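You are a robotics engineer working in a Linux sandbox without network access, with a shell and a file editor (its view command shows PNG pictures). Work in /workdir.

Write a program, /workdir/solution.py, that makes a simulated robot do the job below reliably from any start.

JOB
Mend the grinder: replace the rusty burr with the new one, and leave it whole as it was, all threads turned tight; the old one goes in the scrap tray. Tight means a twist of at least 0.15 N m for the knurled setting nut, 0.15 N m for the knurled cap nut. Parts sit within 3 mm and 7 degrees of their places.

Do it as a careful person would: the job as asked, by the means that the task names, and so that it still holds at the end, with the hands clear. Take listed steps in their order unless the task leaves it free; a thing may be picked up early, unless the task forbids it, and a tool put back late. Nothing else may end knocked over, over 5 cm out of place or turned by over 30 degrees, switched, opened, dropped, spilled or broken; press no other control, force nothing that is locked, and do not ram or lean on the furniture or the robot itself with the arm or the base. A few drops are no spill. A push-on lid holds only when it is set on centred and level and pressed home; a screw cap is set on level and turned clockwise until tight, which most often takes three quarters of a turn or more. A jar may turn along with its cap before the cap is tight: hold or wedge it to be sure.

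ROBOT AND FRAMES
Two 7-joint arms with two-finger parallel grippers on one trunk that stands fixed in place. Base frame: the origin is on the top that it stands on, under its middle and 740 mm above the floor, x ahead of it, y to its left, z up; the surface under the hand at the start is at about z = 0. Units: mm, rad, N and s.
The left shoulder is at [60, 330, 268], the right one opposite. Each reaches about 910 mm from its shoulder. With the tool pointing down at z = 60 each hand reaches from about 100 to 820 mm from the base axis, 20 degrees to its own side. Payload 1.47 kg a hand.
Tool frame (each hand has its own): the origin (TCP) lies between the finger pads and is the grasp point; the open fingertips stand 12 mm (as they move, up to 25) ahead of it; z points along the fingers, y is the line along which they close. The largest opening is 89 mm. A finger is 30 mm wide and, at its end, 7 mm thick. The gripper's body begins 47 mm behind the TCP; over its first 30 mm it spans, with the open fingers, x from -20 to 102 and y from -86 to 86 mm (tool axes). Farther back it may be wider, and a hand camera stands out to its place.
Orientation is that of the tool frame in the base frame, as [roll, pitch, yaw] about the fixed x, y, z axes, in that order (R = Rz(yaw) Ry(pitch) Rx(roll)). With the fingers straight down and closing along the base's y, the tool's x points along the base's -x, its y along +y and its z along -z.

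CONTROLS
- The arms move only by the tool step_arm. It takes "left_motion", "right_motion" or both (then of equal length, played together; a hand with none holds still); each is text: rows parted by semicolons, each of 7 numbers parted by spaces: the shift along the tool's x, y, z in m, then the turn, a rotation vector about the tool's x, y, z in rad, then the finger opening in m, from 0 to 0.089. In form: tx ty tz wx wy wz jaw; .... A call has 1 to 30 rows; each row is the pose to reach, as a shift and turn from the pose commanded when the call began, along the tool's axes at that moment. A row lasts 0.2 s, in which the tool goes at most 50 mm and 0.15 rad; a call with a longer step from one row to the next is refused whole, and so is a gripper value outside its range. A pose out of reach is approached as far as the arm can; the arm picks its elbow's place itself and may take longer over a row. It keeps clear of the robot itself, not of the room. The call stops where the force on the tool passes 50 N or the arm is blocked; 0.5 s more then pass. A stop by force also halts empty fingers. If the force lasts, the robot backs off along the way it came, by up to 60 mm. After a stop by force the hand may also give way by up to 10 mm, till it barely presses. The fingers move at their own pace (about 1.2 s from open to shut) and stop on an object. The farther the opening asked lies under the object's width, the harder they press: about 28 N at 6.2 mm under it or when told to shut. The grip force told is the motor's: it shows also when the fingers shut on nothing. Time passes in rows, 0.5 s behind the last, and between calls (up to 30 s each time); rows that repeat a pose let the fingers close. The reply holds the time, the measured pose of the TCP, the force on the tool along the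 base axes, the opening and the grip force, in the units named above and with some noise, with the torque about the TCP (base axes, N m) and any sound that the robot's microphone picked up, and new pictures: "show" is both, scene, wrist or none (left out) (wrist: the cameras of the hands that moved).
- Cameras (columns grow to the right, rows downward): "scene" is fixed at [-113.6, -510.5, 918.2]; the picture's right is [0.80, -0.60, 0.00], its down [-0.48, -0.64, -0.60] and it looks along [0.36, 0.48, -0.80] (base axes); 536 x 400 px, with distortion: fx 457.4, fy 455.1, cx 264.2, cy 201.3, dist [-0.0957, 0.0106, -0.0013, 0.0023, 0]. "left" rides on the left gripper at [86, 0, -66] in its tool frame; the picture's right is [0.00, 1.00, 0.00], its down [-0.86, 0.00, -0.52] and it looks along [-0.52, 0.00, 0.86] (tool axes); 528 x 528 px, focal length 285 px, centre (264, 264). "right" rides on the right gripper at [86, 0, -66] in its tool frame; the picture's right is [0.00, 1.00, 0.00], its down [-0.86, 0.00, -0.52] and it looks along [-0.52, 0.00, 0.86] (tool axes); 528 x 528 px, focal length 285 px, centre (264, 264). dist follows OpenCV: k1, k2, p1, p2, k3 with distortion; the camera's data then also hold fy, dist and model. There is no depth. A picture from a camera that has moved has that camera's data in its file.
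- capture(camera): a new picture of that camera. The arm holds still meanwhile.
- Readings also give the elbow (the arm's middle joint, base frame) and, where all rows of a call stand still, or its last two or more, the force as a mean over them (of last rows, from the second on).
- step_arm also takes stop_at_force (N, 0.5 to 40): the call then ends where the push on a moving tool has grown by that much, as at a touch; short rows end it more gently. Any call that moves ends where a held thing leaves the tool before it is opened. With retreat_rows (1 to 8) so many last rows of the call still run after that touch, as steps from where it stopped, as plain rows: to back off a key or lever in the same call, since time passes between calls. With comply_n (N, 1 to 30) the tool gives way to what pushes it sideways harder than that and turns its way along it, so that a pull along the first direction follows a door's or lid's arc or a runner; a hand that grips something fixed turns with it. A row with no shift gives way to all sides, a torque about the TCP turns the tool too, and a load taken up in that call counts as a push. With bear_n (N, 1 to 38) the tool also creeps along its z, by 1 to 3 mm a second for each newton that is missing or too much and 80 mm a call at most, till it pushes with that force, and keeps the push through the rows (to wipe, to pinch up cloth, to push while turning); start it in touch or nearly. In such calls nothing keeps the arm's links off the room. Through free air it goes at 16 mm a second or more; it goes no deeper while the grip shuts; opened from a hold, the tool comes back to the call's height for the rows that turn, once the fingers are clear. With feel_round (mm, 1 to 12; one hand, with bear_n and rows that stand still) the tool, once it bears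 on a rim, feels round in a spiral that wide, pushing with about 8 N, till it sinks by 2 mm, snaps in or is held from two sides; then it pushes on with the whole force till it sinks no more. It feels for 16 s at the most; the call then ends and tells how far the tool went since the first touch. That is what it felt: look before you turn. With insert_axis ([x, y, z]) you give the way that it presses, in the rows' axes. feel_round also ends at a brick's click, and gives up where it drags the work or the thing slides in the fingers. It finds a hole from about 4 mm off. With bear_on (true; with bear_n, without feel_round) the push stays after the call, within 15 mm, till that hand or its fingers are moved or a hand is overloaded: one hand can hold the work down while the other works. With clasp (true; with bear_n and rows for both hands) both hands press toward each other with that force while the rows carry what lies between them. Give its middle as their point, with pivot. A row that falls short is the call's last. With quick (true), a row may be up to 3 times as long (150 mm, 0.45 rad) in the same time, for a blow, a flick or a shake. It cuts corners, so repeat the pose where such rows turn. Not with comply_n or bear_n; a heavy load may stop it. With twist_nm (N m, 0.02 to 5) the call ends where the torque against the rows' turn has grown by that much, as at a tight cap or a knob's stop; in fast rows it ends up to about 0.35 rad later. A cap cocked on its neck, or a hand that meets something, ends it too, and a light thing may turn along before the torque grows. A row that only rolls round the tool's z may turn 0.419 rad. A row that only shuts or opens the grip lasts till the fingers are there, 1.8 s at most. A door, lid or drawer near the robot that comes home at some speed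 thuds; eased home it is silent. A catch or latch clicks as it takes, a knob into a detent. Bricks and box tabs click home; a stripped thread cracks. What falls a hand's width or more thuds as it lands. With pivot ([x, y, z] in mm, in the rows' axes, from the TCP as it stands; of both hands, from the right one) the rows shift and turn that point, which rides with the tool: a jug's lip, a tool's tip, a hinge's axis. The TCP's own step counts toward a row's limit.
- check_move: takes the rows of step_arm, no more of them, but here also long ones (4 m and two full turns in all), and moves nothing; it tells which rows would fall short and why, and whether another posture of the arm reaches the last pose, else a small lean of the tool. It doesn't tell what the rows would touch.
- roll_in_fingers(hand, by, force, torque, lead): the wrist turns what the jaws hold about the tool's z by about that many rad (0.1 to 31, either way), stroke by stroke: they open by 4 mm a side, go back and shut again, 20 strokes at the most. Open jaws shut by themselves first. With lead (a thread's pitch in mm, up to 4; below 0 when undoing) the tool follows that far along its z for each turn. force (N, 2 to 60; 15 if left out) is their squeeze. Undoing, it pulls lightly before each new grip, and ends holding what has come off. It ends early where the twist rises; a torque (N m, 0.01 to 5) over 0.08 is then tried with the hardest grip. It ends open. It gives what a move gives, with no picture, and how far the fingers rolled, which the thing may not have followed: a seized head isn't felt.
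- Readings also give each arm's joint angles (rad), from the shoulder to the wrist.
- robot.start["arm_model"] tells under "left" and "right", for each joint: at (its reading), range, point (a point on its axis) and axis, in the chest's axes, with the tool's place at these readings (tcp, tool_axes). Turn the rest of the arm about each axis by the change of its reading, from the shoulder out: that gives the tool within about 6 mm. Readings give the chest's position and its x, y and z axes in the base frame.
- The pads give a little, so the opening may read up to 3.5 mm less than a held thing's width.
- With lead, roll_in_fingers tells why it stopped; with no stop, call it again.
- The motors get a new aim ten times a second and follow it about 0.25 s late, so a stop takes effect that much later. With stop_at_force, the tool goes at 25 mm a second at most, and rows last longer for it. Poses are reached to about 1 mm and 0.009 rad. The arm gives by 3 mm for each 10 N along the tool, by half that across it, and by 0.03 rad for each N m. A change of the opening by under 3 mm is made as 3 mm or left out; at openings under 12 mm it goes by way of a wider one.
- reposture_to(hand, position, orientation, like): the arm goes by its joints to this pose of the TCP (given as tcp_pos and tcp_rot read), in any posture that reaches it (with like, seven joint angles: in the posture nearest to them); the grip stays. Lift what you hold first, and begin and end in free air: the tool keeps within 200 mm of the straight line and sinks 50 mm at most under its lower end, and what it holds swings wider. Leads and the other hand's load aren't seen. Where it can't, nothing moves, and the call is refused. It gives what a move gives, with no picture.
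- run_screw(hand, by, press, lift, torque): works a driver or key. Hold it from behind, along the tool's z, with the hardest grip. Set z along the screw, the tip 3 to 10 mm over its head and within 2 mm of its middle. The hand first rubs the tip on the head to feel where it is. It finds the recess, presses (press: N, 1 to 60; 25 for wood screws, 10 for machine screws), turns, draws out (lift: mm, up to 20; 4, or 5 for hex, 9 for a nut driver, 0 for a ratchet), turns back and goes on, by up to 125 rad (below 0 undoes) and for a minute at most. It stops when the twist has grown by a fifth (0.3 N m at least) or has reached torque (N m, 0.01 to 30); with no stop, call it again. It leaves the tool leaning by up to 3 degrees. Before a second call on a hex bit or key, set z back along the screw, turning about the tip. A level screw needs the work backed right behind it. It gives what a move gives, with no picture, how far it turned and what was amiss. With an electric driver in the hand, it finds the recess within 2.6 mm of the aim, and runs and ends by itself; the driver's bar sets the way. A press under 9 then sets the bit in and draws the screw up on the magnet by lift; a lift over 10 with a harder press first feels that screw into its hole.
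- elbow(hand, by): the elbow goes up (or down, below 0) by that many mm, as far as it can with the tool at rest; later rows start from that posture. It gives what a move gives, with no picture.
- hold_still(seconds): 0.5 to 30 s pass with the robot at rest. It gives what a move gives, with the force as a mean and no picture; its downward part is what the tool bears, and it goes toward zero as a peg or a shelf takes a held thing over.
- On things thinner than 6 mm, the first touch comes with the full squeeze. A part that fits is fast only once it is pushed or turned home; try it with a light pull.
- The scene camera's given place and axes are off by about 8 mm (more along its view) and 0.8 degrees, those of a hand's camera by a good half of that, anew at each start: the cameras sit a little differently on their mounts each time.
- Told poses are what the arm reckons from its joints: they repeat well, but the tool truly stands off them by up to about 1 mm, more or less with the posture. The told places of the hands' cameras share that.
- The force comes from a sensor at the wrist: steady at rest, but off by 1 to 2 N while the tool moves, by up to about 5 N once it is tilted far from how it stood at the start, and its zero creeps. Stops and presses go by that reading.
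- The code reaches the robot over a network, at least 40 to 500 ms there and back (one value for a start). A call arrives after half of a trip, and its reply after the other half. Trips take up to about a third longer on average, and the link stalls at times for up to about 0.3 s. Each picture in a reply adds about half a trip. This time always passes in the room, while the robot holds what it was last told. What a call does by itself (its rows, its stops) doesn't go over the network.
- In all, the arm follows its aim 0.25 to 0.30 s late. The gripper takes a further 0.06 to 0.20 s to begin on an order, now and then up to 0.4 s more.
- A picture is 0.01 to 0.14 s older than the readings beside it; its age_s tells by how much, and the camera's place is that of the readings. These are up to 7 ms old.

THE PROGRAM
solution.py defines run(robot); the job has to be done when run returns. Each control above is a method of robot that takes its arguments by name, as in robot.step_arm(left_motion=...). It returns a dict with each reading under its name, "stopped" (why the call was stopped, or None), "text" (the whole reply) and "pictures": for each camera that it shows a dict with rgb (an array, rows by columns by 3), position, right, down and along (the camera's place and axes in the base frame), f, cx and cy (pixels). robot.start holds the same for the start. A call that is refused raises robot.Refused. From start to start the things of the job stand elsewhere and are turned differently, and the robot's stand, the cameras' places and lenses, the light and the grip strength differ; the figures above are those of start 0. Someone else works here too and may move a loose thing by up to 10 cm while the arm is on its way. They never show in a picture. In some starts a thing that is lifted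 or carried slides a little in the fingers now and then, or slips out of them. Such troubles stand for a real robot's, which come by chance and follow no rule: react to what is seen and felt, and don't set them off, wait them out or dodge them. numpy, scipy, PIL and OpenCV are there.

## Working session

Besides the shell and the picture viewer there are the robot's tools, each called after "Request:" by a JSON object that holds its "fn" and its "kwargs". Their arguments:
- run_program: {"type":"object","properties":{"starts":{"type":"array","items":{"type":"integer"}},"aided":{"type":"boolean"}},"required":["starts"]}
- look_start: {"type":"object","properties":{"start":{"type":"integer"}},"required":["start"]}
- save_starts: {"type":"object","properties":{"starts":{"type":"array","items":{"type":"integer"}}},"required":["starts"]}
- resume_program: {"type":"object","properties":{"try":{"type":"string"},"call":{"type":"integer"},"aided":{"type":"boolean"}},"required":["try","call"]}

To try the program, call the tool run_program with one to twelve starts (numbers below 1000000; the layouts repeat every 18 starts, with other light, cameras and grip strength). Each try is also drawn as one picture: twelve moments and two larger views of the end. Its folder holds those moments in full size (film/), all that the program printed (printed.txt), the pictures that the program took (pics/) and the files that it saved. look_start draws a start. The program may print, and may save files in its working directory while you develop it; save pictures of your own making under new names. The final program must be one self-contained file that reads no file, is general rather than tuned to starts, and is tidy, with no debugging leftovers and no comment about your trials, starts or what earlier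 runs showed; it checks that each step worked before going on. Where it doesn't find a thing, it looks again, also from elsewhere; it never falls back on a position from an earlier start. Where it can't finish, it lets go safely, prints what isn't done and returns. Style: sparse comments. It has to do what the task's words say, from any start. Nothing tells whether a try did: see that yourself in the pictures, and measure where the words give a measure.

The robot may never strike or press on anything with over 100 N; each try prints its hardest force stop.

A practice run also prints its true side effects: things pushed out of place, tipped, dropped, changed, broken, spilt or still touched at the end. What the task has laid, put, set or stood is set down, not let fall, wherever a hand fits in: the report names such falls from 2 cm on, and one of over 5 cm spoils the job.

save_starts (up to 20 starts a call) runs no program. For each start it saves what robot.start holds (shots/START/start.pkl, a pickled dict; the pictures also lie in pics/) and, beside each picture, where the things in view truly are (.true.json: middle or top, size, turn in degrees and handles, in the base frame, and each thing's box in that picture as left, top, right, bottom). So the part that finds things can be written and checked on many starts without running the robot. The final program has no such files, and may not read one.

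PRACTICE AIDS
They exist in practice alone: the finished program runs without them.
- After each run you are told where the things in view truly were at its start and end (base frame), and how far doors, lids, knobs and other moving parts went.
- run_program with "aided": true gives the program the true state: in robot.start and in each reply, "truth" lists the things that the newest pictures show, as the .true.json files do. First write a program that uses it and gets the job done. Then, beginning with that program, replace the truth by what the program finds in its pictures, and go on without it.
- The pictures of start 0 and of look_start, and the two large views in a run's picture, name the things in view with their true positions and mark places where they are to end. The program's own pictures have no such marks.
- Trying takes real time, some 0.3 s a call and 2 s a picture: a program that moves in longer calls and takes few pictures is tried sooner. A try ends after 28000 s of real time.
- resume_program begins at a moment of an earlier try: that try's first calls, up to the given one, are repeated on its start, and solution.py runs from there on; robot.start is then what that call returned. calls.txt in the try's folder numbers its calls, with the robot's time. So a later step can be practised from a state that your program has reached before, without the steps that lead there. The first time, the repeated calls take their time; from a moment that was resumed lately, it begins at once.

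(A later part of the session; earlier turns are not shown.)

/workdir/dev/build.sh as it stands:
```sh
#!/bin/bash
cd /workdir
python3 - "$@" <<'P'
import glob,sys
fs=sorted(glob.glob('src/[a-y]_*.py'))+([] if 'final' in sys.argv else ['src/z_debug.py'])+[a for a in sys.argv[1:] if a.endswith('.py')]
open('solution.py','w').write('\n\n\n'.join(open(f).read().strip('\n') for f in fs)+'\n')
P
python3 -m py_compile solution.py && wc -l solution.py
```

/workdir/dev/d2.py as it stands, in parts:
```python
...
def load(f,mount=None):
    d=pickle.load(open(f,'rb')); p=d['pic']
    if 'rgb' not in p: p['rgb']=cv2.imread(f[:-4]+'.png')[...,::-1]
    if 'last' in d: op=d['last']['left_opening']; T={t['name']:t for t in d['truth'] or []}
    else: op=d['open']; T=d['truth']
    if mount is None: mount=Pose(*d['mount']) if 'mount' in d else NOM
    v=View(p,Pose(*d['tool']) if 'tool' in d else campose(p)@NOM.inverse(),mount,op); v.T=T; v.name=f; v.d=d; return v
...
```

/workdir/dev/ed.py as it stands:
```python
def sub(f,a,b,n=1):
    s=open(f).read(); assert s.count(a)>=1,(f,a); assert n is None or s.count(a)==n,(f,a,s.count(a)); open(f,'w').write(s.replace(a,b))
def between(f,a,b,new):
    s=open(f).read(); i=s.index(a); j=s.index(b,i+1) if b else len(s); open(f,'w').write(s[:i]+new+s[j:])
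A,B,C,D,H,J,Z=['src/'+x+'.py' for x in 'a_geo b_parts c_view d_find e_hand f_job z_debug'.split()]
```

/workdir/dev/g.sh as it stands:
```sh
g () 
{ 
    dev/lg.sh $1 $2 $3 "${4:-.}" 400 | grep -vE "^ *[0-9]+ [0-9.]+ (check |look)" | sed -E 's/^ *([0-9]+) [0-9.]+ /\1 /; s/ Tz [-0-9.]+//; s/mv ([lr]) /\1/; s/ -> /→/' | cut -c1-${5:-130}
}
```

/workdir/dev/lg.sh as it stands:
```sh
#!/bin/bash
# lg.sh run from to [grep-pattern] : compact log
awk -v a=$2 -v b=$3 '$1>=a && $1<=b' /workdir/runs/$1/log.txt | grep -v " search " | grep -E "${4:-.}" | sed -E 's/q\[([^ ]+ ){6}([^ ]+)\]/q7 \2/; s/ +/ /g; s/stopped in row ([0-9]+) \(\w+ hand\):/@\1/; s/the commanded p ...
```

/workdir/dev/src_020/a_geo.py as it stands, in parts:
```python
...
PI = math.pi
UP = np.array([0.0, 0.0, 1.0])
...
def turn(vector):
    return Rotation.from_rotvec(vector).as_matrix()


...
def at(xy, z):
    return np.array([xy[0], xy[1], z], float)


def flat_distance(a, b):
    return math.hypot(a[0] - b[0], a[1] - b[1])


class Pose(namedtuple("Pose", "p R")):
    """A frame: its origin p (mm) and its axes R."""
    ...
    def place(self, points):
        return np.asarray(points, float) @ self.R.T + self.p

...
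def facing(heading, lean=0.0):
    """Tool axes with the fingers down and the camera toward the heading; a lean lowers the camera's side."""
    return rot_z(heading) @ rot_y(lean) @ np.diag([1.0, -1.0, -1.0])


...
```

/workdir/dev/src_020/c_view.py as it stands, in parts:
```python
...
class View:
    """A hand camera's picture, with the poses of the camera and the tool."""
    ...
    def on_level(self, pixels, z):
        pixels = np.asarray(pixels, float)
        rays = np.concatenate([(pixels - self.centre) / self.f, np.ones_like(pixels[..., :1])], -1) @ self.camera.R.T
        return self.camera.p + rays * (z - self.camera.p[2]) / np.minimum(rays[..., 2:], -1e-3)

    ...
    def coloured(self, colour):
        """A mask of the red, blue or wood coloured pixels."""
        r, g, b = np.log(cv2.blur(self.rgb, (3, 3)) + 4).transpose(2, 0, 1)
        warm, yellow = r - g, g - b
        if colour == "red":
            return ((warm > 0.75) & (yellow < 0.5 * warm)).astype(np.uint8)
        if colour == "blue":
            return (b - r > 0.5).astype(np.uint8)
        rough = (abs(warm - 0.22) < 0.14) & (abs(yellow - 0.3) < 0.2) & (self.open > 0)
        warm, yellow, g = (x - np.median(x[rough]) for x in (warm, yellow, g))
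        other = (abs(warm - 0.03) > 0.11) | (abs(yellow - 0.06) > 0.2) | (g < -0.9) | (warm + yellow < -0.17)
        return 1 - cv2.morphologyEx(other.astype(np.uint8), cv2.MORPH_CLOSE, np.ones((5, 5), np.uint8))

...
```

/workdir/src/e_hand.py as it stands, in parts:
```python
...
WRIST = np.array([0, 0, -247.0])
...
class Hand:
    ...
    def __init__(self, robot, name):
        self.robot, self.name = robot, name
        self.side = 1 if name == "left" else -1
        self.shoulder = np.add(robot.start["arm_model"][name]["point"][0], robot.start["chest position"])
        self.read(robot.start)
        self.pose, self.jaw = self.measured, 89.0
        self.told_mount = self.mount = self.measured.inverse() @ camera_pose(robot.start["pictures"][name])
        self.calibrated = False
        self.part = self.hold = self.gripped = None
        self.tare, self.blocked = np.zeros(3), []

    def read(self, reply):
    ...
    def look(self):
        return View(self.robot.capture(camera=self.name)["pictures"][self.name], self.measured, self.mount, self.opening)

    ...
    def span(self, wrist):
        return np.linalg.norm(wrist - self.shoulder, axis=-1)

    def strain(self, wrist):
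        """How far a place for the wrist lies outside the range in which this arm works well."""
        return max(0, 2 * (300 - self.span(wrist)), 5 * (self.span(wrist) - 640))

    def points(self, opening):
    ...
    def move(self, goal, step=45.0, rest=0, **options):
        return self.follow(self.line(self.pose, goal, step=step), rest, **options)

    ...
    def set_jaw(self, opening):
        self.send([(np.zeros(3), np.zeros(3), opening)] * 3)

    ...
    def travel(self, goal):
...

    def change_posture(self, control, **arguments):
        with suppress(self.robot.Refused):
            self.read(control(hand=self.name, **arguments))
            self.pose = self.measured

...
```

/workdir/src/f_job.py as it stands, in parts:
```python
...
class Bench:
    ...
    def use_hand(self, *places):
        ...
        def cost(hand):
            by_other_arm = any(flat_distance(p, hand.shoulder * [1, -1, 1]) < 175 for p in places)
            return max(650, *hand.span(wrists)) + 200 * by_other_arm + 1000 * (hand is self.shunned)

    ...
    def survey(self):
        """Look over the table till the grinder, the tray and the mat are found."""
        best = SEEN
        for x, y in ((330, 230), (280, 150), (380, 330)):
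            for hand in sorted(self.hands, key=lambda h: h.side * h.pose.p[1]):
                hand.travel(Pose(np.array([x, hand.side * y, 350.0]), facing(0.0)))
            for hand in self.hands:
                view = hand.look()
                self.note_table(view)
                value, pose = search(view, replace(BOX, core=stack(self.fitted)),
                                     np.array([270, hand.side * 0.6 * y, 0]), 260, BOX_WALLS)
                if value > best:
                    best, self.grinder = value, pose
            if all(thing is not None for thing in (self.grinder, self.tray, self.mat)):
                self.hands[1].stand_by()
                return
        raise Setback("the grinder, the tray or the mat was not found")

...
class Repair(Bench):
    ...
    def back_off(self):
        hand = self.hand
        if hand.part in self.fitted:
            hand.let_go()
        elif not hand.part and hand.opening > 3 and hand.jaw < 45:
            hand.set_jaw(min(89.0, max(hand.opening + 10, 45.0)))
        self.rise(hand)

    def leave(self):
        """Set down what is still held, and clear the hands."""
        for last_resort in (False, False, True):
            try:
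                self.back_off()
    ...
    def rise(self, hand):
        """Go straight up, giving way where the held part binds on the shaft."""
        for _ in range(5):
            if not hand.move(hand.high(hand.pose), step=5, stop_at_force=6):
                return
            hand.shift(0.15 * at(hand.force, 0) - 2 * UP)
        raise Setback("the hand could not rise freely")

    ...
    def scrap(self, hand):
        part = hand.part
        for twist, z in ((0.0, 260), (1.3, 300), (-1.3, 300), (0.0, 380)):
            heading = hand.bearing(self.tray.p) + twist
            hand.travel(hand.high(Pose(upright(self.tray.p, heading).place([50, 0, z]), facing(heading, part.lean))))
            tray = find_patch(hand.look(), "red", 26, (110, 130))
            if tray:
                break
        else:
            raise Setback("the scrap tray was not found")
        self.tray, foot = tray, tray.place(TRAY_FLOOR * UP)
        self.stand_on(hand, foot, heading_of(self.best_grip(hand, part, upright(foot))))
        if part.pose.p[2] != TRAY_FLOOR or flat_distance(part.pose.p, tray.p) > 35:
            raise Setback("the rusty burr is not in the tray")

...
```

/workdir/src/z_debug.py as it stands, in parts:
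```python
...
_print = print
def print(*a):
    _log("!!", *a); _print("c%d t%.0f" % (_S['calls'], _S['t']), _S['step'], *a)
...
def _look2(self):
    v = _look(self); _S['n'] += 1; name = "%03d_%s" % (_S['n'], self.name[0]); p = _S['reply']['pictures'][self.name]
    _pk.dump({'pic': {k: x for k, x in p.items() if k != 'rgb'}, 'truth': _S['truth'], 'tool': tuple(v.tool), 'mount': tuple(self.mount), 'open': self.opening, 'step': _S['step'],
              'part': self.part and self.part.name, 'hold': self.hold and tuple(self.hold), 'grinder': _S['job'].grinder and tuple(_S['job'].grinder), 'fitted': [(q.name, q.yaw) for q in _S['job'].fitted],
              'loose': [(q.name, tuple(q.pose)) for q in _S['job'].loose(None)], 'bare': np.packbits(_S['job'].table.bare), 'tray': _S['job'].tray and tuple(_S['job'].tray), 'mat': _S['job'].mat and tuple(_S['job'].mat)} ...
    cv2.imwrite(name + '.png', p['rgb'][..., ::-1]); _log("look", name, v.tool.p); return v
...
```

View /workdir/v/a.png

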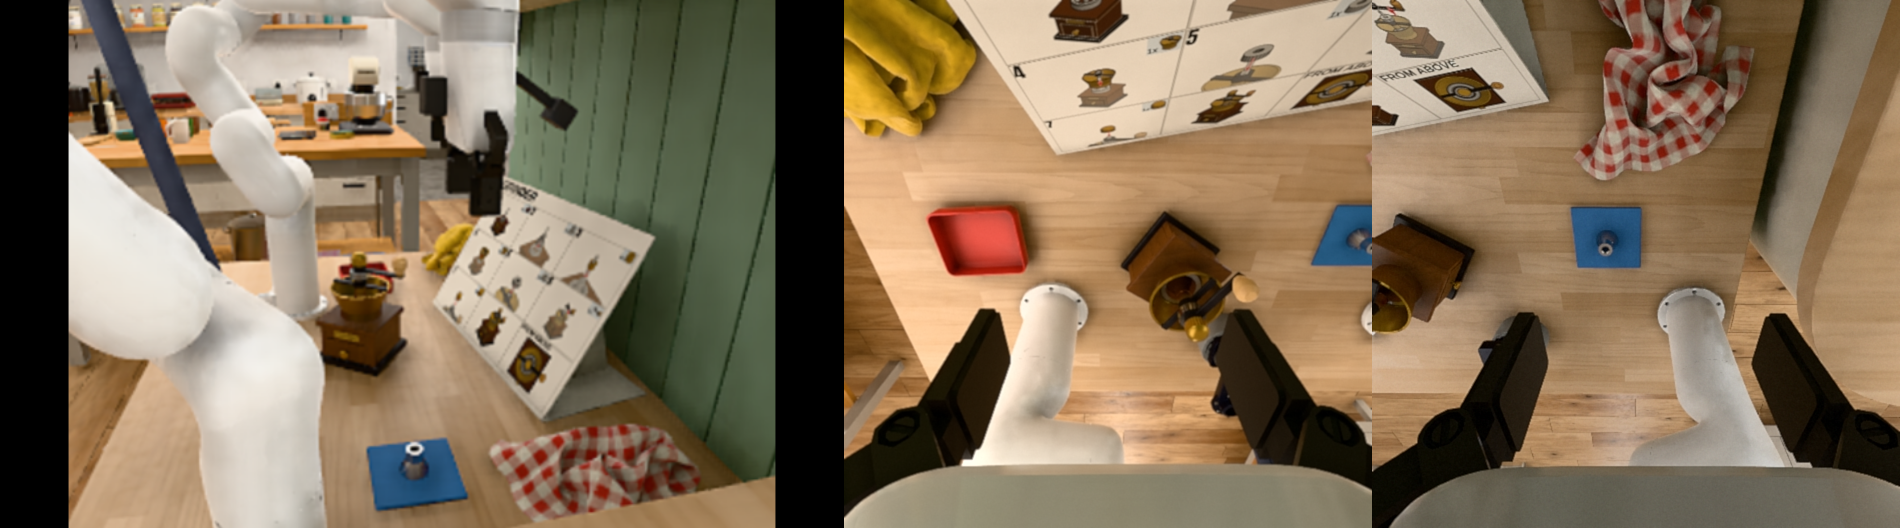

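```bash
cd /workdir && cat > dev/x8.py <<'EOF'
def _run(robot):
    J=Repair(robot); l,r=J.hands
    for h in (l,r):
        h.travel(Pose(np.array([280.,h.side*230,380]),facing(0.)))
    for p,hd,ln in (((290,150,330),PI-0.3,1.1),((290,150,430),PI-0.3,1.1),((290,150,530),PI-0.3,1.1)):
        try:
            l.travel(Pose(np.array(p,float),facing(hd,ln))); l.look()
        except Setback as e: print(e)
    for p,hd,ln in (((260,-250,380),PI/2,0.3),((260,-250,480),PI/2,0.3),((260,-330,480),PI/2,0.3)):
        try:
            r.travel(Pose(np.array(p,float),facing(hd,ln))); r.look()
        except Setback as e: print(e)
EOF
sed -i "s/'grinder': _S\['job'\].grinder and/'grinder': _S['job'].grinder and/" src/z_debug.py; dev/build.sh dev/x8.py
python3 - <<'EOF'
exec(open('dev/d2.py').read())
for n in ['001_l','002_r','003_l','004_r','005_l','006_r']:
    v=load(f'runs/021_start31/{n}.pkl'); out=[]
    for colour,z in (('red',26),('blue',6)):
        mask = cv2.morphologyEx(v.coloured(colour) & v.open, cv2.MORPH_OPEN, np.ones((7, 7), np.uint8))
        for o in cv2.findContours(mask, cv2.RETR_EXTERNAL, cv2.CHAIN_APPROX_NONE)[0]:
            pts=v.on_level(o[:,0],z)[:,:2].astype(np.float32); m,s,a=cv2.minAreaRect(pts)
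            if max(s)>60: out.append('%s %s %s %.2f'%(colour,np.round(m),np.round(s),cv2.contourArea(pts)/s[0]/s[1]))
    print(n,out)
v=load('runs/021_start31/002_r.pkl'); print(v.rgb[220:230,210:225].mean((0,1)), v.rgb[190:200,150:170].mean((0,1)))
EOF
```

```text
1730 solution.py
001_l ['red [219. 417.] [ 98. 104.] 0.94', 'blue [ 216. -163.] [102.  96.] 0.63']
002_r ['blue [ 214. -185.] [103. 105.] 0.98']
003_l ['red [218. 416.] [104. 104.] 0.91', 'blue [ 216. -169.] [102. 104.] 0.84']
004_r ['blue [ 213. -183.] [103. 105.] 0.98']
005_l ['red [219. 422.] [ 99. 116.] 0.84', 'blue [ 216. -162.] [102.  94.] 0.62']
006_r ['blue [ 214. -185.] [103. 104.] 0.99']
[ 40.23  85.74 126.77] [152.79 119.67  82.9 ]
```

Request:
{"fn": "run_program", "kwargs": {"starts": [31], "aided": true}}

```text
start 31: the program ran to its end; ended at 30 s after 22 calls; force stops 0; side effects: none; picture: runs/022_start31/film.png
truly, at the start (base frame, mm): hand grinder middle [177.0, 126.0, 91.0], turned -34.0 degrees; new burr middle [215.0, -178.0, 23.0], turned -90.0 degrees; spacer sleeve middle [177.0, 126.0, 122.0], turned -34.0 degrees; brass hopper middle [177.0, 126.0, 114.0], turned -34.0 degrees; grinder crank middle [208.0, 105.0, 175.0], turned -34.0 degrees; knurled setting nut middle [177.0, 126.0, 152.0], turned -34.0 degrees; knurled cap nut middle [177.0, 126.0, 180.0], turned -34.0 degrees; rusty burr middle [177.0, 126.0, 97.0], turned -34.0 degrees; mill scrap top [210.0, 431.0, 4.0], turned -87.0 degrees; leaflet middle [471.0, 110.0, 133.0], turned -80.0 degrees; hand grinder drawer middle [168.0, 112.0, 28.0], slid to 0.0 (shut 0.0, open 60.0); spares mat middle [215.0, -178.0, 3.0], turned -90.0 degrees; scrap tray middle [210.0, 431.0, 15.0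], turned -87.0 degrees; yellow t-shirt middle [463.0, 491.0, 32.0], its own corners (two of the hem, then the upper outer ends) [[384.0, 487.0, 1.0], [456.0, 495.0, 1.0], [512.0, 393.0, 1.0], [409.0, 568.0, 1.0]], the middle of its top edge [547.0, 469.0, 5.0], 21% lying open; checked napkin middle [448.0, -254.0, 22.0], its own corners [[537.0, -197.0, 1.0], [475.0, -305.0, 1.0], [469.0, -330.0, 1.0], [341.0, -135.0, 1.0]], 26% lying open
truly, at the end (base frame, mm): hand grinder middle [177.0, 126.0, 91.0], turned -34.0 degrees; new burr middle [215.0, -178.0, 23.0], turned -90.0 degrees; spacer sleeve middle [177.0, 126.0, 122.0], turned -34.0 degrees; brass hopper middle [177.0, 126.0, 114.0], turned -34.0 degrees; grinder crank middle [208.0, 105.0, 175.0], turned -34.0 degrees; knurled setting nut middle [177.0, 126.0, 152.0], turned -34.0 degrees; knurled cap nut middle [177.0, 126.0, 180.0], turned -34.0 degrees; leaflet middle [509.0, 352.0, 753.0], turned -90.0 degrees
truly, parts that move: hand grinder drawer slides from 0 (shut) to 60 (open) mm: 0 at the start, 0 to 0 on the way, 0 at the end
end t29 calls 22
```

```bash
cd /workdir && python3 - <<'EOF'
import cv2,numpy as np,glob
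fs=sorted(glob.glob('runs/022_start31/00*.png')); print(fs)
ims=[cv2.imread(f) for f in fs]
cv2.imwrite('v/a.png',np.vstack([np.hstack(ims[:3]),np.hstack(ims[3:6])]))
EOF
```

```text
['runs/022_start31/001_l.png', 'runs/022_start31/002_l.png', 'runs/022_start31/003_l.png', 'runs/022_start31/004_r.png', 'runs/022_start31/005_r.png', 'runs/022_start31/006_r.png']
```

View /workdir/v/a.png

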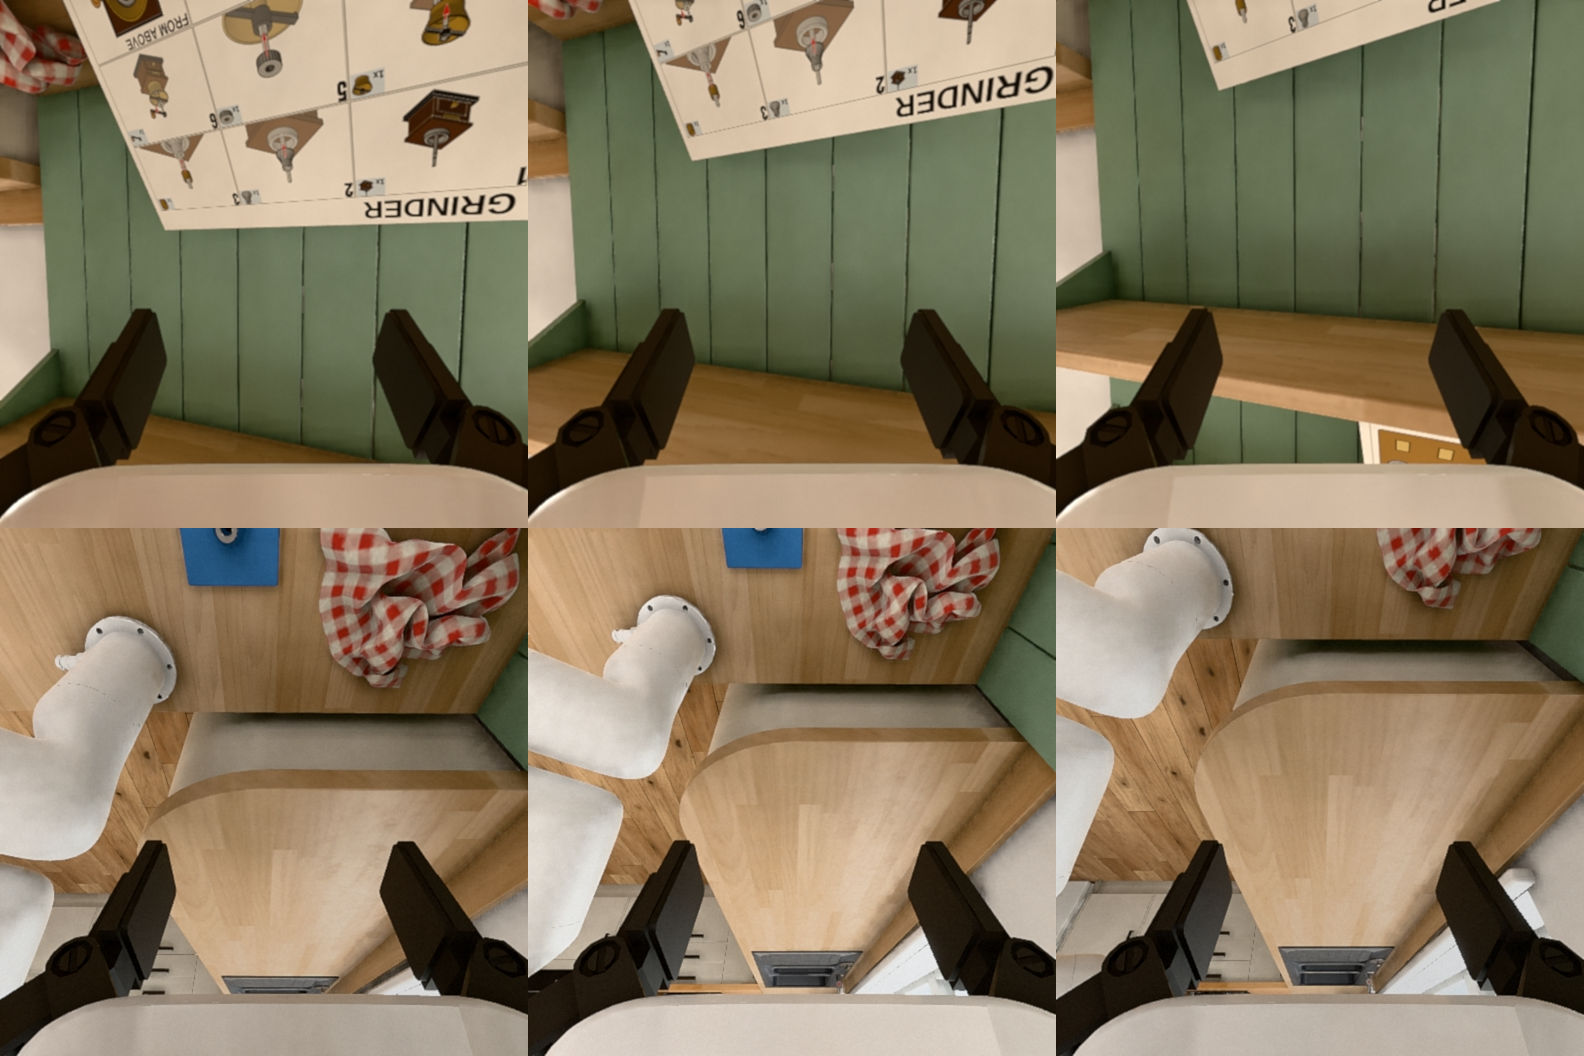

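```bash
cd /workdir && python3 - <<'EOF'
exec(open('dev/d2.py').read())
V=[load(f) for f in sorted(glob.glob('runs/022_start31/00*.pkl'))]
def ray(v,px): return v.camera.p, v.camera.R@np.r_[(np.array(px)-v.centre)/v.f,1]
def onx(v,px,x): o,d=ray(v,px); return o+d*(x-o[0])/d[0]
def onz(v,px,z): o,d=ray(v,px); return o+d*(z-o[2])/d[2]
print('wall foot',onz(V[0],(60,93),0),onz(V[3],(476,188),0))
b=onx(V[2],(244,313),510); print('shelf back',b,onx(V[1],(272,372),510),'front',onz(V[2],(244,392),b[2]),onz(V[2],(60,362),b[2]))
print('bracket',onx(V[2],(50,252),510))
for z in (130,150,170,190): print(z,[onz(v,p,z).round() for v,p in zip(V[3:],((400,260),(372,213),(374,165)))])
print('table edge',onz(V[3],(300,185),0))
print('leaflet top',[onx(V[0],(166,229),x).round() for x in (470,490,505)])
EOF
python3 - <<'EOF'
import pickle,numpy as np
np.set_printoptions(suppress=True,precision=0)
s=pickle.load(open('/workdir/shots/0/start.pkl','rb')); m=s['arm_model']['left']; print(np.array(m['point']),m['tcp'])
EOF
```

```text
wall foot [ 621.49 -353.61    0.  ] [ 620.54 -423.53    0.  ]
shelf back [510.    57.36 568.84] [510.    92.61 536.82] front [341.44 121.95 568.84] [341.36 -17.84 568.84]
bracket [ 510.   -252.76  498.53]
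130 [array([ 465., -463.,  130.]), array([ 448., -454.,  130.]), array([ 425., -446.,  130.])]
150 [array([ 451., -441.,  150.]), array([ 438., -439.,  150.]), array([ 416., -435.,  150.])]
170 [array([ 436., -419.,  170.]), array([ 429., -423.,  170.]), array([ 408., -424.,  170.])]
190 [array([ 422., -397.,  190.]), array([ 419., -407.,  190.]), array([ 399., -412.,  190.])]
table edge [ 321.3 -418.1    0. ]
leaflet top [array([470., -18., 268.]), array([490., -32., 267.]), array([505., -43., 266.])]
[[ 60. 330.   0.]
 [ 60. 330.   0.]
 [ 46. 341. 292.]
 [ 84. 305. 296.]
 [335.  73. 378.]
 [335.  73. 378.]
 [391.  22. 281.]] [391.2, 22.1, 130.9]
```

```bash
cd /workdir && python3 - <<'EOF'
exec(open('dev/d2.py').read())
V=[load(f) for f in sorted(glob.glob('runs/022_start31/00*.pkl'))]
def ray(v,px): return v.camera.p, v.camera.R@np.r_[(np.array(px)-v.centre)/v.f,1]
def onx(v,px,x): o,d=ray(v,px); return o+d*(x-o[0])/d[0]
def onz(v,px,z): o,d=ray(v,px); return o+d*(z-o[2])/d[2]
b=onx(V[2],(244,313),620); print('shelf back',b,onx(V[1],(272,372),620),onx(V[0],(250,440),620),'front',onz(V[2],(244,392),b[2]),onz(V[2],(60,362),b[2]))
f=onz(V[2],(244,392),b[2]); print('top',onx(V[2],(244,412),f[0]))
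print('bracket',onx(V[2],(50,252),620))
EOF
python3 - <<'EOF'
import re,glob,numpy as np
for d in sorted(glob.glob('/workdir/runs/021_start*')):
    P=np.array([eval(m) for m in re.findall(r' mv . .*?-> (\[.*?\])',open(d+'/log.txt').read())])
    print(d[-7:],'max x with z>200',P[P[:,2]>200][:,0].max(),'z>260',P[P[:,2]>260][:,0].max(), 'all',P[:,0].max(), 'miny low',P[P[:,2]<200][:,1].min())
EOF
```

```text
shelf back [620.    14.99 598.61] [620.    62.45 590.49] [620.    26.54 610.03] front [392.41 102.21 598.61] [392.3  -86.54 598.61]
top [392.41 102.09 614.64]
bracket [ 620.   -403.74  503.68]
start26 max x with z>200 331.3 z>260 330.5 all 331.3 miny low -435.0
start27 max x with z>200 390.1 z>260 390.1 all 390.1 miny low -185.9
start28 max x with z>200 399.4 z>260 399.4 all 399.4 miny low -231.0
start29 max x with z>200 390.7 z>260 390.7 all 390.7 miny low -230.2
start30 max x with z>200 365.8 z>260 365.8 all 365.8 miny low -282.7
start31 max x with z>200 352.0 z>260 352.0 all 352.0 miny low -184.1
start32 max x with z>200 390.9 z>260 390.3 all 390.9 miny low -438.6
start33 max x with z>200 391.3 z>260 391.3 all 391.3 miny low -386.6
start34 max x with z>200 389.4 z>260 389.4 all 389.4 miny low -209.2
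start35 max x with z>200 334.4 z>260 334.4 all 334.4 miny low -435.6
start36 max x with z>200 391.9 z>260 391.9 all 391.9 miny low -387.1
start37 max x with z>200 412.1 z>260 410.4 all 412.1 miny low -183.0
```

```bash
cd /workdir && cat > dev/x9.py <<'EOF'
def _run(robot):
    r=robot.r
    _print(r.start['text'][:260])
    def chk(rows): _print(rows,'=>',r.check_move(left_motion=rows)['text'][:330])
    chk('-0.034 0 -0.071 0 0 0 0.021')
    chk('-0.004 0 -0.009 0 0 0 0.021')
    chk('0 0 0 0 0.2 0 0.021')
    chk('0 0 0 0 -0.2 0 0.021')
    chk('-0.03 0 -0.01 0 0 0 0.021')
    for by in (-60,120):
        a=r.elbow(hand='left',by=by); _print(by,a['left_joint angles'],a['text'][:120])
        chk('-0.034 0 -0.071 0 0 0 0.021')
    _print(a['right_joint angles'],a['right_elbow'],a['left_elbow'])
EOF
dev/build.sh dev/x9.py; sed -n 184,187p runs/021_start34/calls.txt | cut -c1-200
python3 - <<'EOF'
exec(open('dev/d2.py').read())
v=load('runs/021_start31/001_l.pkl'); m=v.coloured('red')
a=np.clip(v.rgb[190:290,70:200,::-1],0,255).astype(np.uint8); b=np.dstack([m[190:290,70:200]*255]*3)
cv2.imwrite('v/a.png',cv2.resize(np.hstack([a,b]),None,fx=4,fy=4,interpolation=cv2.INTER_NEAREST))
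print(v.rgb[240,90:190:6].astype(int).tolist())
EOF
```

```text
1731 solution.py
184 434.9 s step_arm
185 437.3 s step_arm
186 439.1 s step_arm
187 440.1 s step_arm
[[222, 133, 103], [133, 16, 1], [113, 14, 1], [135, 28, 11], [170, 49, 34], [208, 72, 58], [224, 81, 66], [233, 85, 71], [237, 88, 73], [237, 89, 74], [239, 91, 77], [237, 90, 75], [234, 88, 74], [218, 84, 70], [193, 57, 39], [101, 41, 11], [88, 56, 22]]
```

View /workdir/v/a.png

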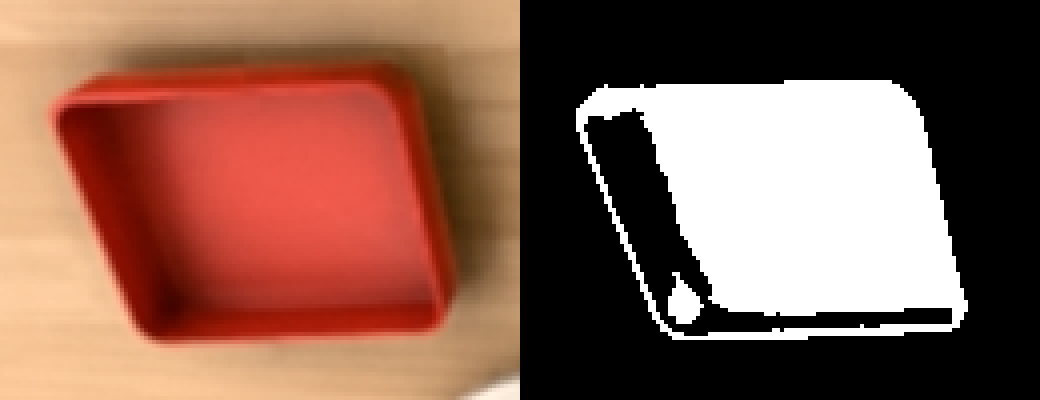

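Request:
{"fn": "resume_program", "kwargs": {"try": "021_start34", "call": 185}}

```text
start 34: the program ran to its end; ended at 443 s after 9 calls; force stops 0; side effects: mill burr old is still touched; picture: runs/023_start34/film.png
truly, at the start (base frame, mm): hand grinder middle [225.0, -205.0, 91.0], turned -65.0 degrees; new burr middle [265.0, -378.0, 23.0], turned -90.0 degrees; spacer sleeve middle [225.0, -205.0, 122.0], turned -65.0 degrees; brass hopper middle [225.0, -205.0, 114.0], turned -65.0 degrees; grinder crank middle [241.0, -239.0, 175.0], turned -65.0 degrees; knurled setting nut middle [225.0, -205.0, 152.0], turned -65.0 degrees; knurled cap nut middle [225.0, -205.0, 180.0], turned -65.0 degrees; rusty burr middle [225.0, -205.0, 97.0], turned -65.0 degrees; mill scrap top [245.0, 178.0, 4.0], turned -105.0 degrees; checked napkin middle [498.0, -454.0, 22.0], its own corners [[587.0, -396.0, 1.0], [525.0, -505.0, 1.0], [519.0, -530.0, 1.0], [391.0, -335.0, 1.0]], 26% lying open; leaflet middle [521.0, -92.0, 133.0], turned -90.0 degrees; spares mat middle [265.0, -378.0, 3.0], turned -90.0 degrees; hand grinder drawer middle [210.0, -212.0, 28.0], slid to 0.0 (shut 0.0, open 60.0)
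truly, at the end (base frame, mm): hand grinder middle [225.0, -205.0, 91.0], turned -65.0 degrees; new burr middle [265.0, -378.0, 23.0], turned -90.0 degrees; spacer sleeve middle [350.0, 40.0, 8.0], turned -137.0 degrees; brass hopper middle [350.0, -140.0, 34.0], turned -58.0 degrees; grinder crank middle [302.0, -38.0, 18.0], turned -30.0 degrees; knurled setting nut middle [170.0, 21.0, 6.0], turned 152.0 degrees; knurled cap nut middle [131.0, -79.0, 10.0], turned 118.0 degrees; rusty burr middle [224.0, -205.0, 130.0], turned -65.0 degrees; mill scrap top [245.0, 178.0, 4.0], turned -105.0 degrees; spares mat middle [265.0, -378.0, 3.0], turned -90.0 degrees; leaflet middle [521.0, -92.0, 133.0], turned -90.0 degrees; checked napkin middle [498.0, -454.0, 22.0], its own corners [[587.0, -396.0, 1.0], [525.0, -505.0, 1.0], [519.0, -530.0, 1.0], [391.0, -335.0, 1.0]], 26% lying open; scrap tray middle [245.0, 178.0, 15.0], turned -105.0 degrees
truly, parts that move: hand grinder drawer slides from 0 (shut) to 60 (open) mm: 0 at the start, 0 to 0 on the way, 0 at the end
clock: 437.3
left_tcp_pos: [213.1, -209.1, 158.4]
left_tcp_rot: [-3.142, 0.447, -2.77]
left_ft_force: [-1.1, 0.3, -1.3]
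left_torque: [-0.03, -0.14, -0.03]
left_opening: 20.8
left_grip_force: 27.9
left_joint angles: [1.136, 0.482, 0.393, 1.656, -0.639, 1.257, -
-0.034 0 -0.071 0 0 0 0.021 => every row is in reach
-0.004 0 -0.009 0 0 0 0.021 => every row is in reach
0 0 0 0 0.2 0 0.021 => every row is in reach
0 0 0 0 -0.2 0 0.021 => left hand would fall short: row 1 (row 1: the arm would meet the other arm; short by 0.0 mm and 0.209 rad; no clear posture reaches the last pose from here; it does with the tool turned by [-0.192, -0.07, -0.157] rad about the base axes)
-0.03 0 -0.01 0 0 0 0.021 => every row is in reach
-60 [0.599, 0.841, 1.225, 1.613, -1.134, 1.6, -0.763] clock: 440.2
left_tcp_pos: [213.4, -209.0, 158.7]
left_tcp_rot: [-3.138, 0.441, -2.768]
left_ft_force: [-1.1, 0.7, -0.9]
-0.034 0 -0.071 0 0 0 0.021 => every row is in reach
120 [1.122, 0.48, 0.408, 1.663, -0.644, 1.251, -0.993] clock: 442.2
left_tcp_pos: [213.1, -208.9, 158.0]
left_tcp_rot: [-3.138, 0.443, -2.77]
left_ft_force: [-0.8, 0.3, -0.8]

-0.034 0 -0.071 0 0 0 0.021 => every row is in reach
[0.89, -1.084, -0.623, 2.04, -0.607, 2.014, 0.274] [-67.1, -535.0, 443.1] [118.1, 161.1, 506.0]
end t0 calls 0
```

```bash
cd /workdir && cat > /tmp/e.py <<'EOF'
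exec(open('dev/ed.py').read())
sub(C,'''((warm > 0.75) & (yellow < 0.5 * warm))''','''((warm > 0.75) & ((yellow < 0.5 * warm) | (warm > 1.4)))''')
sub(H,'''        self.read(robot.start)
''','''        self.other_shoulder = self.shoulder * [1, -1, 1]
        self.read(robot.start)
''')
sub(H,'''        return max(0, 2 * (300 - self.span(wrist)), 5 * (self.span(wrist) - 640))
''','''        span = self.span(wrist)
        return max(0, 2 * (300 - span), 5 * (span - 640)) + 5 * max(0, 170 - flat_distance(wrist, self.other_shoulder))
''')
sub(H,'''    def change_posture(self''','''    def shy_away(self):
        """Tilt the wrist away from a shoulder that is close by."""
        for shoulder in (self.shoulder, self.other_shoulder):
            away = at(self.pose.place(WRIST) - shoulder, 0)
            if np.linalg.norm(away) < 250:
                tilt = turn(0.15 * np.cross(UP, away) / np.linalg.norm(away))
                self.move(Pose(self.pose.p, tilt @ self.pose.R), stop_at_force=6)

    def change_posture(self''')
sub(J,'''            by_other_arm = any(flat_distance(p, hand.shoulder * [1, -1, 1]) < 175 for p in places)''','''            by_other_arm = any(flat_distance(p, hand.other_shoulder) < 175 for p in places)''')
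sub(J,'''            hand.set_jaw(min(89.0, max(hand.opening + 10, 45.0)))
        self.rise(hand)
''','''            hand.set_jaw(min(89.0, max(hand.opening + 10, 45.0)))
        try:
            self.rise(hand)
        except OutOfReach:
            hand.shy_away()
            self.rise(hand)
''')
sub(J,'''((330, 230), (280, 150), (380, 330))''','''((310, 230), (270, 150), (290, 340))''')
sub(J,'''(-1.3, 300), (0.0, 380))''','''(-1.3, 300), (0.0, 310))''')
EOF
python3 /tmp/e.py; cat > dev/x9.py <<'EOF'
def _run(robot):
    robot.start=dict(robot.start); s0=_pk.load(open('/workdir/shots/0/start.pkl','rb'))
    for k in ('arm_model','chest position','pictures'):
        if not robot.start.get(k): robot.start[k]=s0[k]
    J=Repair(robot); h=J.hand; h.set_jaw(39.)
    for _ in range(3):
        try: J.back_off(); _print('ok',h.pose.p); break
        except Setback as e: _print(e,h.pose.p)
EOF
dev/build.sh dev/x9.py; cat > /tmp/t.py <<'EOF'
exec(open('dev/d2.py').read())
import re
old=View.coloured
def oldc(self,colour):
    r,g,b=np.log(cv2.blur(self.rgb,(3,3))+4).transpose(2,0,1); return ((r-g>0.75)&(g-b<0.5*(r-g))).astype(np.uint8)
for d in sorted(glob.glob('runs/021_start*')+glob.glob('runs/019_start*')):
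    out=[]
    fs=sorted(glob.glob(d+'/*.pkl')); 
    for f in fs[:1]+[f for f in fs[2:40] if pickle.load(open(f,'rb'))['part']=='rusty burr'][:1]:
        v=load(f)
        for fn in (oldc,old):
            m=cv2.morphologyEx(fn(v,'red')&v.open,cv2.MORPH_OPEN,np.ones((7,7),np.uint8)); cs=cv2.findContours(m,cv2.RETR_EXTERNAL,cv2.CHAIN_APPROX_NONE)[0]
            R=[(cv2.minAreaRect(p),cv2.contourArea(p)) for p in (v.on_level(o[:,0],26)[:,:2].astype(np.float32) for o in cs)]
            if R: (c,s,a),ar=max(R,key=lambda x:x[1]); out.append('(%d,%d) %dx%d %.2f n%d'%(*c,*sorted(s),ar/s[0]/s[1],len(R)))
    print(d[5:],' | '.join(out))
EOF
python3 /tmp/t.py
```

```text
1740 solution.py
019_start13 (208,433) 117x132 0.93 n1 | (207,432) 114x137 0.94 n1 | (211,430) 115x133 0.94 n1 | (211,430) 115x133 0.95 n1
019_start15 (244,171) 117x131 0.84 n1 | (244,171) 117x132 0.93 n1 | (236,173) 113x130 0.86 n1 | (236,174) 113x132 0.96 n1
019_start19 (317,390) 97x107 0.94 n4 | (312,401) 110x132 0.96 n2 | (317,395) 85x111 0.89 n3 | (306,395) 113x131 0.95 n1
019_start20 (254,188) 104x126 0.89 n1 | (247,190) 118x133 0.93 n1 | (251,187) 110x112 0.90 n2 | (248,197) 112x131 0.95 n1
019_start22 (236,381) 103x127 0.80 n3 | (233,379) 110x131 0.95 n2
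019_start25 (257,373) 110x132 0.87 n1 | (256,373) 110x133 0.94 n1 | (263,377) 107x131 0.84 n1 | (261,377) 112x131 0.96 n1
019_start6 (271,205) 95x131 0.81 n2 | (263,206) 114x132 0.95 n1 | (261,208) 108x128 0.75 n1 | (261,209) 113x130 0.96 n1
019_start9 (264,420) 105x125 0.83 n1 | (261,420) 110x131 0.94 n1 | (271,427) 106x130 0.84 n1 | (265,428) 117x131 0.94 n1
021_start26 (214,144) 90x134 0.89 n1 | (205,145) 113x134 0.94 n1 | (213,142) 94x125 0.83 n2 | (206,147) 112x131 0.96 n1
021_start27 (260,426) 110x130 0.90 n1 | (260,424) 110x133 0.95 n1 | (268,426) 106x132 0.87 n1 | (264,427) 112x132 0.96 n1
021_start28 (321,343) 98x112 0.94 n3 | (315,352) 109x129 0.97 n1 | (317,350) 103x130 0.77 n1 | (314,351) 112x131 0.96 n1
021_start29 (242,321) 115x133 0.94 n1 | (242,321) 115x133 0.94 n1 | (237,322) 117x131 0.93 n1 | (237,322) 117x131 0.94 n1
021_start30 (252,294) 114x133 0.96 n1 | (252,294) 114x133 0.96 n1 | (257,296) 113x131 0.93 n1 | (257,296) 113x131 0.96 n1
021_start31 (218,416) 98x103 0.94 n1 | (212,427) 109x131 0.94 n1 | (218,423) 92x116 0.82 n3 | (210,430) 113x131 0.96 n1
021_start32 (312,143) 107x129 0.89 n1 | (310,143) 111x129 0.96 n1 | (308,141) 112x133 0.87 n1 | (308,141) 112x133 0.96 n1
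021_start33 (242,169) 96x106 0.78 n2 | (234,173) 115x132 0.92 n1 | (243,173) 99x119 0.81 n3 | (236,176) 112x132 0.96 n1
021_start34 (245,180) 110x131 0.88 n1 | (246,180) 111x131 0.96 n1
021_start35 (202,132) 104x124 0.72 n1 | (200,127) 113x135 0.93 n1 | (199,134) 110x129 0.83 n4 | (199,134) 112x131 0.96 n4
021_start36 (262,217) 107x130 0.87 n1 | (259,217) 111x131 0.95 n1 | (265,218) 108x129 0.78 n1 | (263,219) 113x130 0.95 n1
021_start37 (309,399) 111x126 0.85 n1 | (309,401) 112x131 0.96 n1 | (307,395) 109x131 0.83 n1 | (306,395) 111x131 0.96 n1
```

Request:
{"fn": "resume_program", "kwargs": {"try": "021_start34", "call": 185}}

```text
start 34: the program ran to its end; ended at 447 s after 5 calls; force stops 0; side effects: none; picture: runs/024_start34/film.png
truly, at the start (base frame, mm): hand grinder middle [225.0, -205.0, 91.0], turned -65.0 degrees; new burr middle [265.0, -378.0, 23.0], turned -90.0 degrees; spacer sleeve middle [225.0, -205.0, 122.0], turned -65.0 degrees; brass hopper middle [225.0, -205.0, 114.0], turned -65.0 degrees; grinder crank middle [241.0, -239.0, 175.0], turned -65.0 degrees; knurled setting nut middle [225.0, -205.0, 152.0], turned -65.0 degrees; knurled cap nut middle [225.0, -205.0, 180.0], turned -65.0 degrees; rusty burr middle [225.0, -205.0, 97.0], turned -65.0 degrees; mill scrap top [245.0, 178.0, 4.0], turned -105.0 degrees; checked napkin middle [498.0, -454.0, 22.0], its own corners [[587.0, -396.0, 1.0], [525.0, -505.0, 1.0], [519.0, -530.0, 1.0], [391.0, -335.0, 1.0]], 26% lying open; leaflet middle [521.0, -92.0, 133.0], turned -90.0 degrees; spares mat middle [265.0, -378.0, 3.0], turned -90.0 degrees; hand grinder drawer middle [210.0, -212.0, 28.0], slid to 0.0 (shut 0.0, open 60.0)
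truly, at the end (base frame, mm): hand grinder middle [225.0, -205.0, 91.0], turned -65.0 degrees; new burr middle [265.0, -378.0, 23.0], turned -90.0 degrees; spacer sleeve middle [350.0, 40.0, 8.0], turned -137.0 degrees; brass hopper middle [350.0, -140.0, 34.0], turned -58.0 degrees; grinder crank middle [302.0, -38.0, 18.0], turned -30.0 degrees; knurled setting nut middle [170.0, 21.0, 6.0], turned 152.0 degrees; knurled cap nut middle [131.0, -79.0, 10.0], turned 118.0 degrees; rusty burr middle [225.0, -206.0, 97.0], turned -63.0 degrees; mill scrap top [245.0, 178.0, 4.0], turned -105.0 degrees; hand grinder drawer middle [210.0, -212.0, 28.0], slid to 0.0 (shut 0.0, open 60.0); spares mat middle [265.0, -378.0, 3.0], turned -90.0 degrees; leaflet middle [521.0, -92.0, 133.0], turned -90.0 degrees; checked napkin middle [498.0, -454.0, 22.0], its own corners [[587.0, -396.0, 1.0], [525.0, -505.0, 1.0], [519.0, -530.0, 1.0], [391.0, -335.0, 1.0]], 26% lying open
truly, parts that move: hand grinder drawer slides from 0 (shut) to 60 (open) mm: 0 at the start, 0 to 0 on the way, 0 at the end
ok [ 213.2 -209.   237.7]
end t447 calls 5
```

```bash
cd /workdir && source dev/g.sh; g 021_start28 432 540 "check_hold|spot|!!|inspect .* (True|False)" 170; echo; g 021_start28 283 296 "mv|spot|!!" 150;  echo; g 021_start30 241 254 "spot|!!" 150; echo; g 021_start31 292 375 "check_hold|spot|!!|check_gr" 170; g 021_start31 322 353 "mv" 150 | head -12
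```

```text
436 check_hold cap nut False hold [-1.3 0.3 27.3] 0.79 world [270. -19.8 41.9] y0.2 t1.0 
442 spot cap nut True [270.4 -20.9 0. ] y-0.0 t0.0 
442 !! the cap nut did not sit well in the fingers
449 spot cap nut True [270.5 -20.8 0. ] y-0.0 t0.0 
456 check_hold cap nut False hold [-0.4 0.2 27.5] 0.71 world [355.8 128.5 205.7] y68.1 t4.0 
461 check_hold cap nut True hold [0.2 0.2 27.6] 0.78 world [270.2 -20.4 42.1] y0.3 t3.5 
467 spot cap nut True [270.4 -20.4 0. ] y0.0 t0.0 
467 !! the cap nut did not sit well in the fingers
474 spot cap nut True [270.5 -20.4 0. ] y0.0 t0.0 
481 check_hold cap nut False hold [-0.6 0.3 27.3] 0.61 world [356.2 129.4 205.2] y-61.0 t3.8 
486 check_hold cap nut True hold [0.2 0.3 27.4] 0.79 world [311. -40.4 42.2] y3.2 t5.8 
492 spot cap nut True [310.2 -39.7 0. ] y-0.0 t0.0 
492 !! the cap nut did not sit well in the fingers
499 spot cap nut True [309.9 -40.1 0. ] y-0.0 t0.0 
506 check_hold cap nut False hold [-1.1 0.3 27.6] 0.60 world [356.3 129.6 206.1] y-64.1 t4.3 
511 check_hold cap nut True hold [-0.3 0.3 27.6] 0.88 world [310.6 -40.3 41.8] y0.1 t4.7 
513 !! the cap nut has left the left hand

283 l14 [24.5 231.1 -6.9] 0.68→[310.1,-101.4,232.8] q7 0.05 F [0.2 0. -0.5] o 38.0 
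284 l20 [-0.1 -0. 99.7] -0.00→[310.8,-100.8,133.2] q7 0.12 F [0.1 0.1 -0.6] o 38.0 
285 l13 [-0. 0.1 59.9] 0.00→[310.6,-100.9,73.5] q7 0.18 F [0.1 0.1 -0.5] o 38.0 
286 spot spacer sleeve True [310.2 -101. 0. ] y0.0 t0.0 
287 l4 [0. 0.1 0. ] 0.00→[310.5,-100.9,73.6] q7 0.18 F [0.2 0. -0.6] o 30.8 
288 l11 [-0. 0.1 45.2] 0.00→[310.8,-100.9,27.9] q7 0.24 F [0. 0. -0.5] o 30.8 
289 l3 [0. 0. 0.] 0.00→[310.8,-100.9,28.1] q7 0.24 F [0.1 0. -0.6] o 0.0 
289 !! the fingers did not close on the spacer sleeve
290 l20 [-0. -0.1 -99.8] 0.00→[310.6,-100.5,128.1] q7 0.12 F [0.2 0. -0.5] o 0.0 
291 l20 [0.1 -0. -99.7] 0.00→[310.6,-100.8,228.1] q7 0.05 F [0.2 -0.1 -0.5] o 0.0 
292 l1 [0. 0. -4.9] 0.00→[310.7,-100.4,232.8] q7 0.05 F [0.3 0. -0.5] o 0.0 
294 l20 [-0. 0.2 99.7] 0.00→[311.1,-100.7,132.3] q7 0.12 F [0.3 0.1 -0.8] o 38.8 
295 l13 [-0. 0.3 59.7] 0.00→[310.3,-101.6,73.3] q7 0.18 F [0.1 0. -0.7] o 38.8 
296 spot spacer sleeve False [310.2 -101. 0. ] y0.0 t0.0 

244 spot spacer sleeve True [210.2 -100. 0. ] y0.0 t0.0 
247 !! the fingers did not close on the spacer sleeve
254 spot spacer sleeve False [210.2 -100. 0. ] y0.0 t0.0 

296 check_hold spacer sleeve True hold [-0.9 -0. 34.8] 0.87 world [209.8 -60. 41.9] y0.8 t0.5 
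302 spot spacer sleeve True [210.7 -60.5 0. ] y0.0 t0.0 
302 !! the spacer sleeve did not sit well in the fingers
310 spot spacer sleeve True [210.7 -60.4 0. ] y0.0 t0.0 
317 check_hold spacer sleeve True hold [-1.1 -0. 28.1] 0.91 world [178.3 125.8 206.4] y-48.1 t1.4 
317 check_grinder [177.6 125.3 -0. ] y56.4 t0.0 
353 !! the spacer sleeve did not go over the shaft
357 check_hold spacer sleeve True hold [-1.1 -0. 28.1] 0.92 world [177.9 125.6 205.8] y-48.5 t1.4 
357 check_grinder [177.6 125.7 -0. ] y56.4 t0.0 
322 l17 [0. -0. 50.3] 0.00→[177.9,124.1,183.3] q7 -0.48 F [-0.7 0.7 0.3] o 17.6 @4 touch
323 l1 [-0. 0. -3.] 0.00→[177.8,124.1,186.2] q7 -0.48 F [-0.5 0.1 -0.9] o 17.6 
324 l4 [-0.6 0.6 -0. ] 0.00→[177.7,124.1,186.1] q7 -0.48 F [-0.3 -0.3 -0.6] o 17.6 
325 l17 [-0. 0.1 50.2] 0.00→[178,123.8,183.5] q7 -0.48 F [-0.4 0.3 0.3] o 17.6 @3 touch
326 l1 [0. -0. -3.] 0.00→[177.8,124,186.6] q7 -0.48 F [-0.3 0.1 -0.5] o 17.6 
327 l4 [0.7 -0.5 0. ] -0.00→[177.9,123.9,186.5] q7 -0.48 F [-0.5 -0.1 -0.4] o 17.6 
328 l17 [0. -0. 50.4] 0.00→[178,124,183.3] q7 -0.48 F [-0.6 0.2 0.6] o 17.6 @4 touch
329 l1 [-0. 0. -3.] 0.00→[177.7,123.8,186.3] q7 -0.48 F [-0.5 0.2 0.1] o 17.6 
330 l4 [-0.5 0.1 -0. ] 0.00→[177.9,123.9,186.5] q7 -0.48 F [-0.3 -0.2 0. ] o 17.6 
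331 l17 [0. -0. 50.2] 0.00→[178,123.8,183.3] q7 -0.48 F [-0.6 0.7 0.3] o 17.6 @4 touch
332 l1 [-0. 0. -3.] 0.00→[178.1,123.9,186.7] q7 -0.48 F [-0.6 -0.2 -0.8] o 17.6 
333 l4 [0.1 0.3 0.1] 0.00→[178,123.9,186.6] q7 -0.48 F [-0.3 -0.1 -1. ] o 17.6 
```

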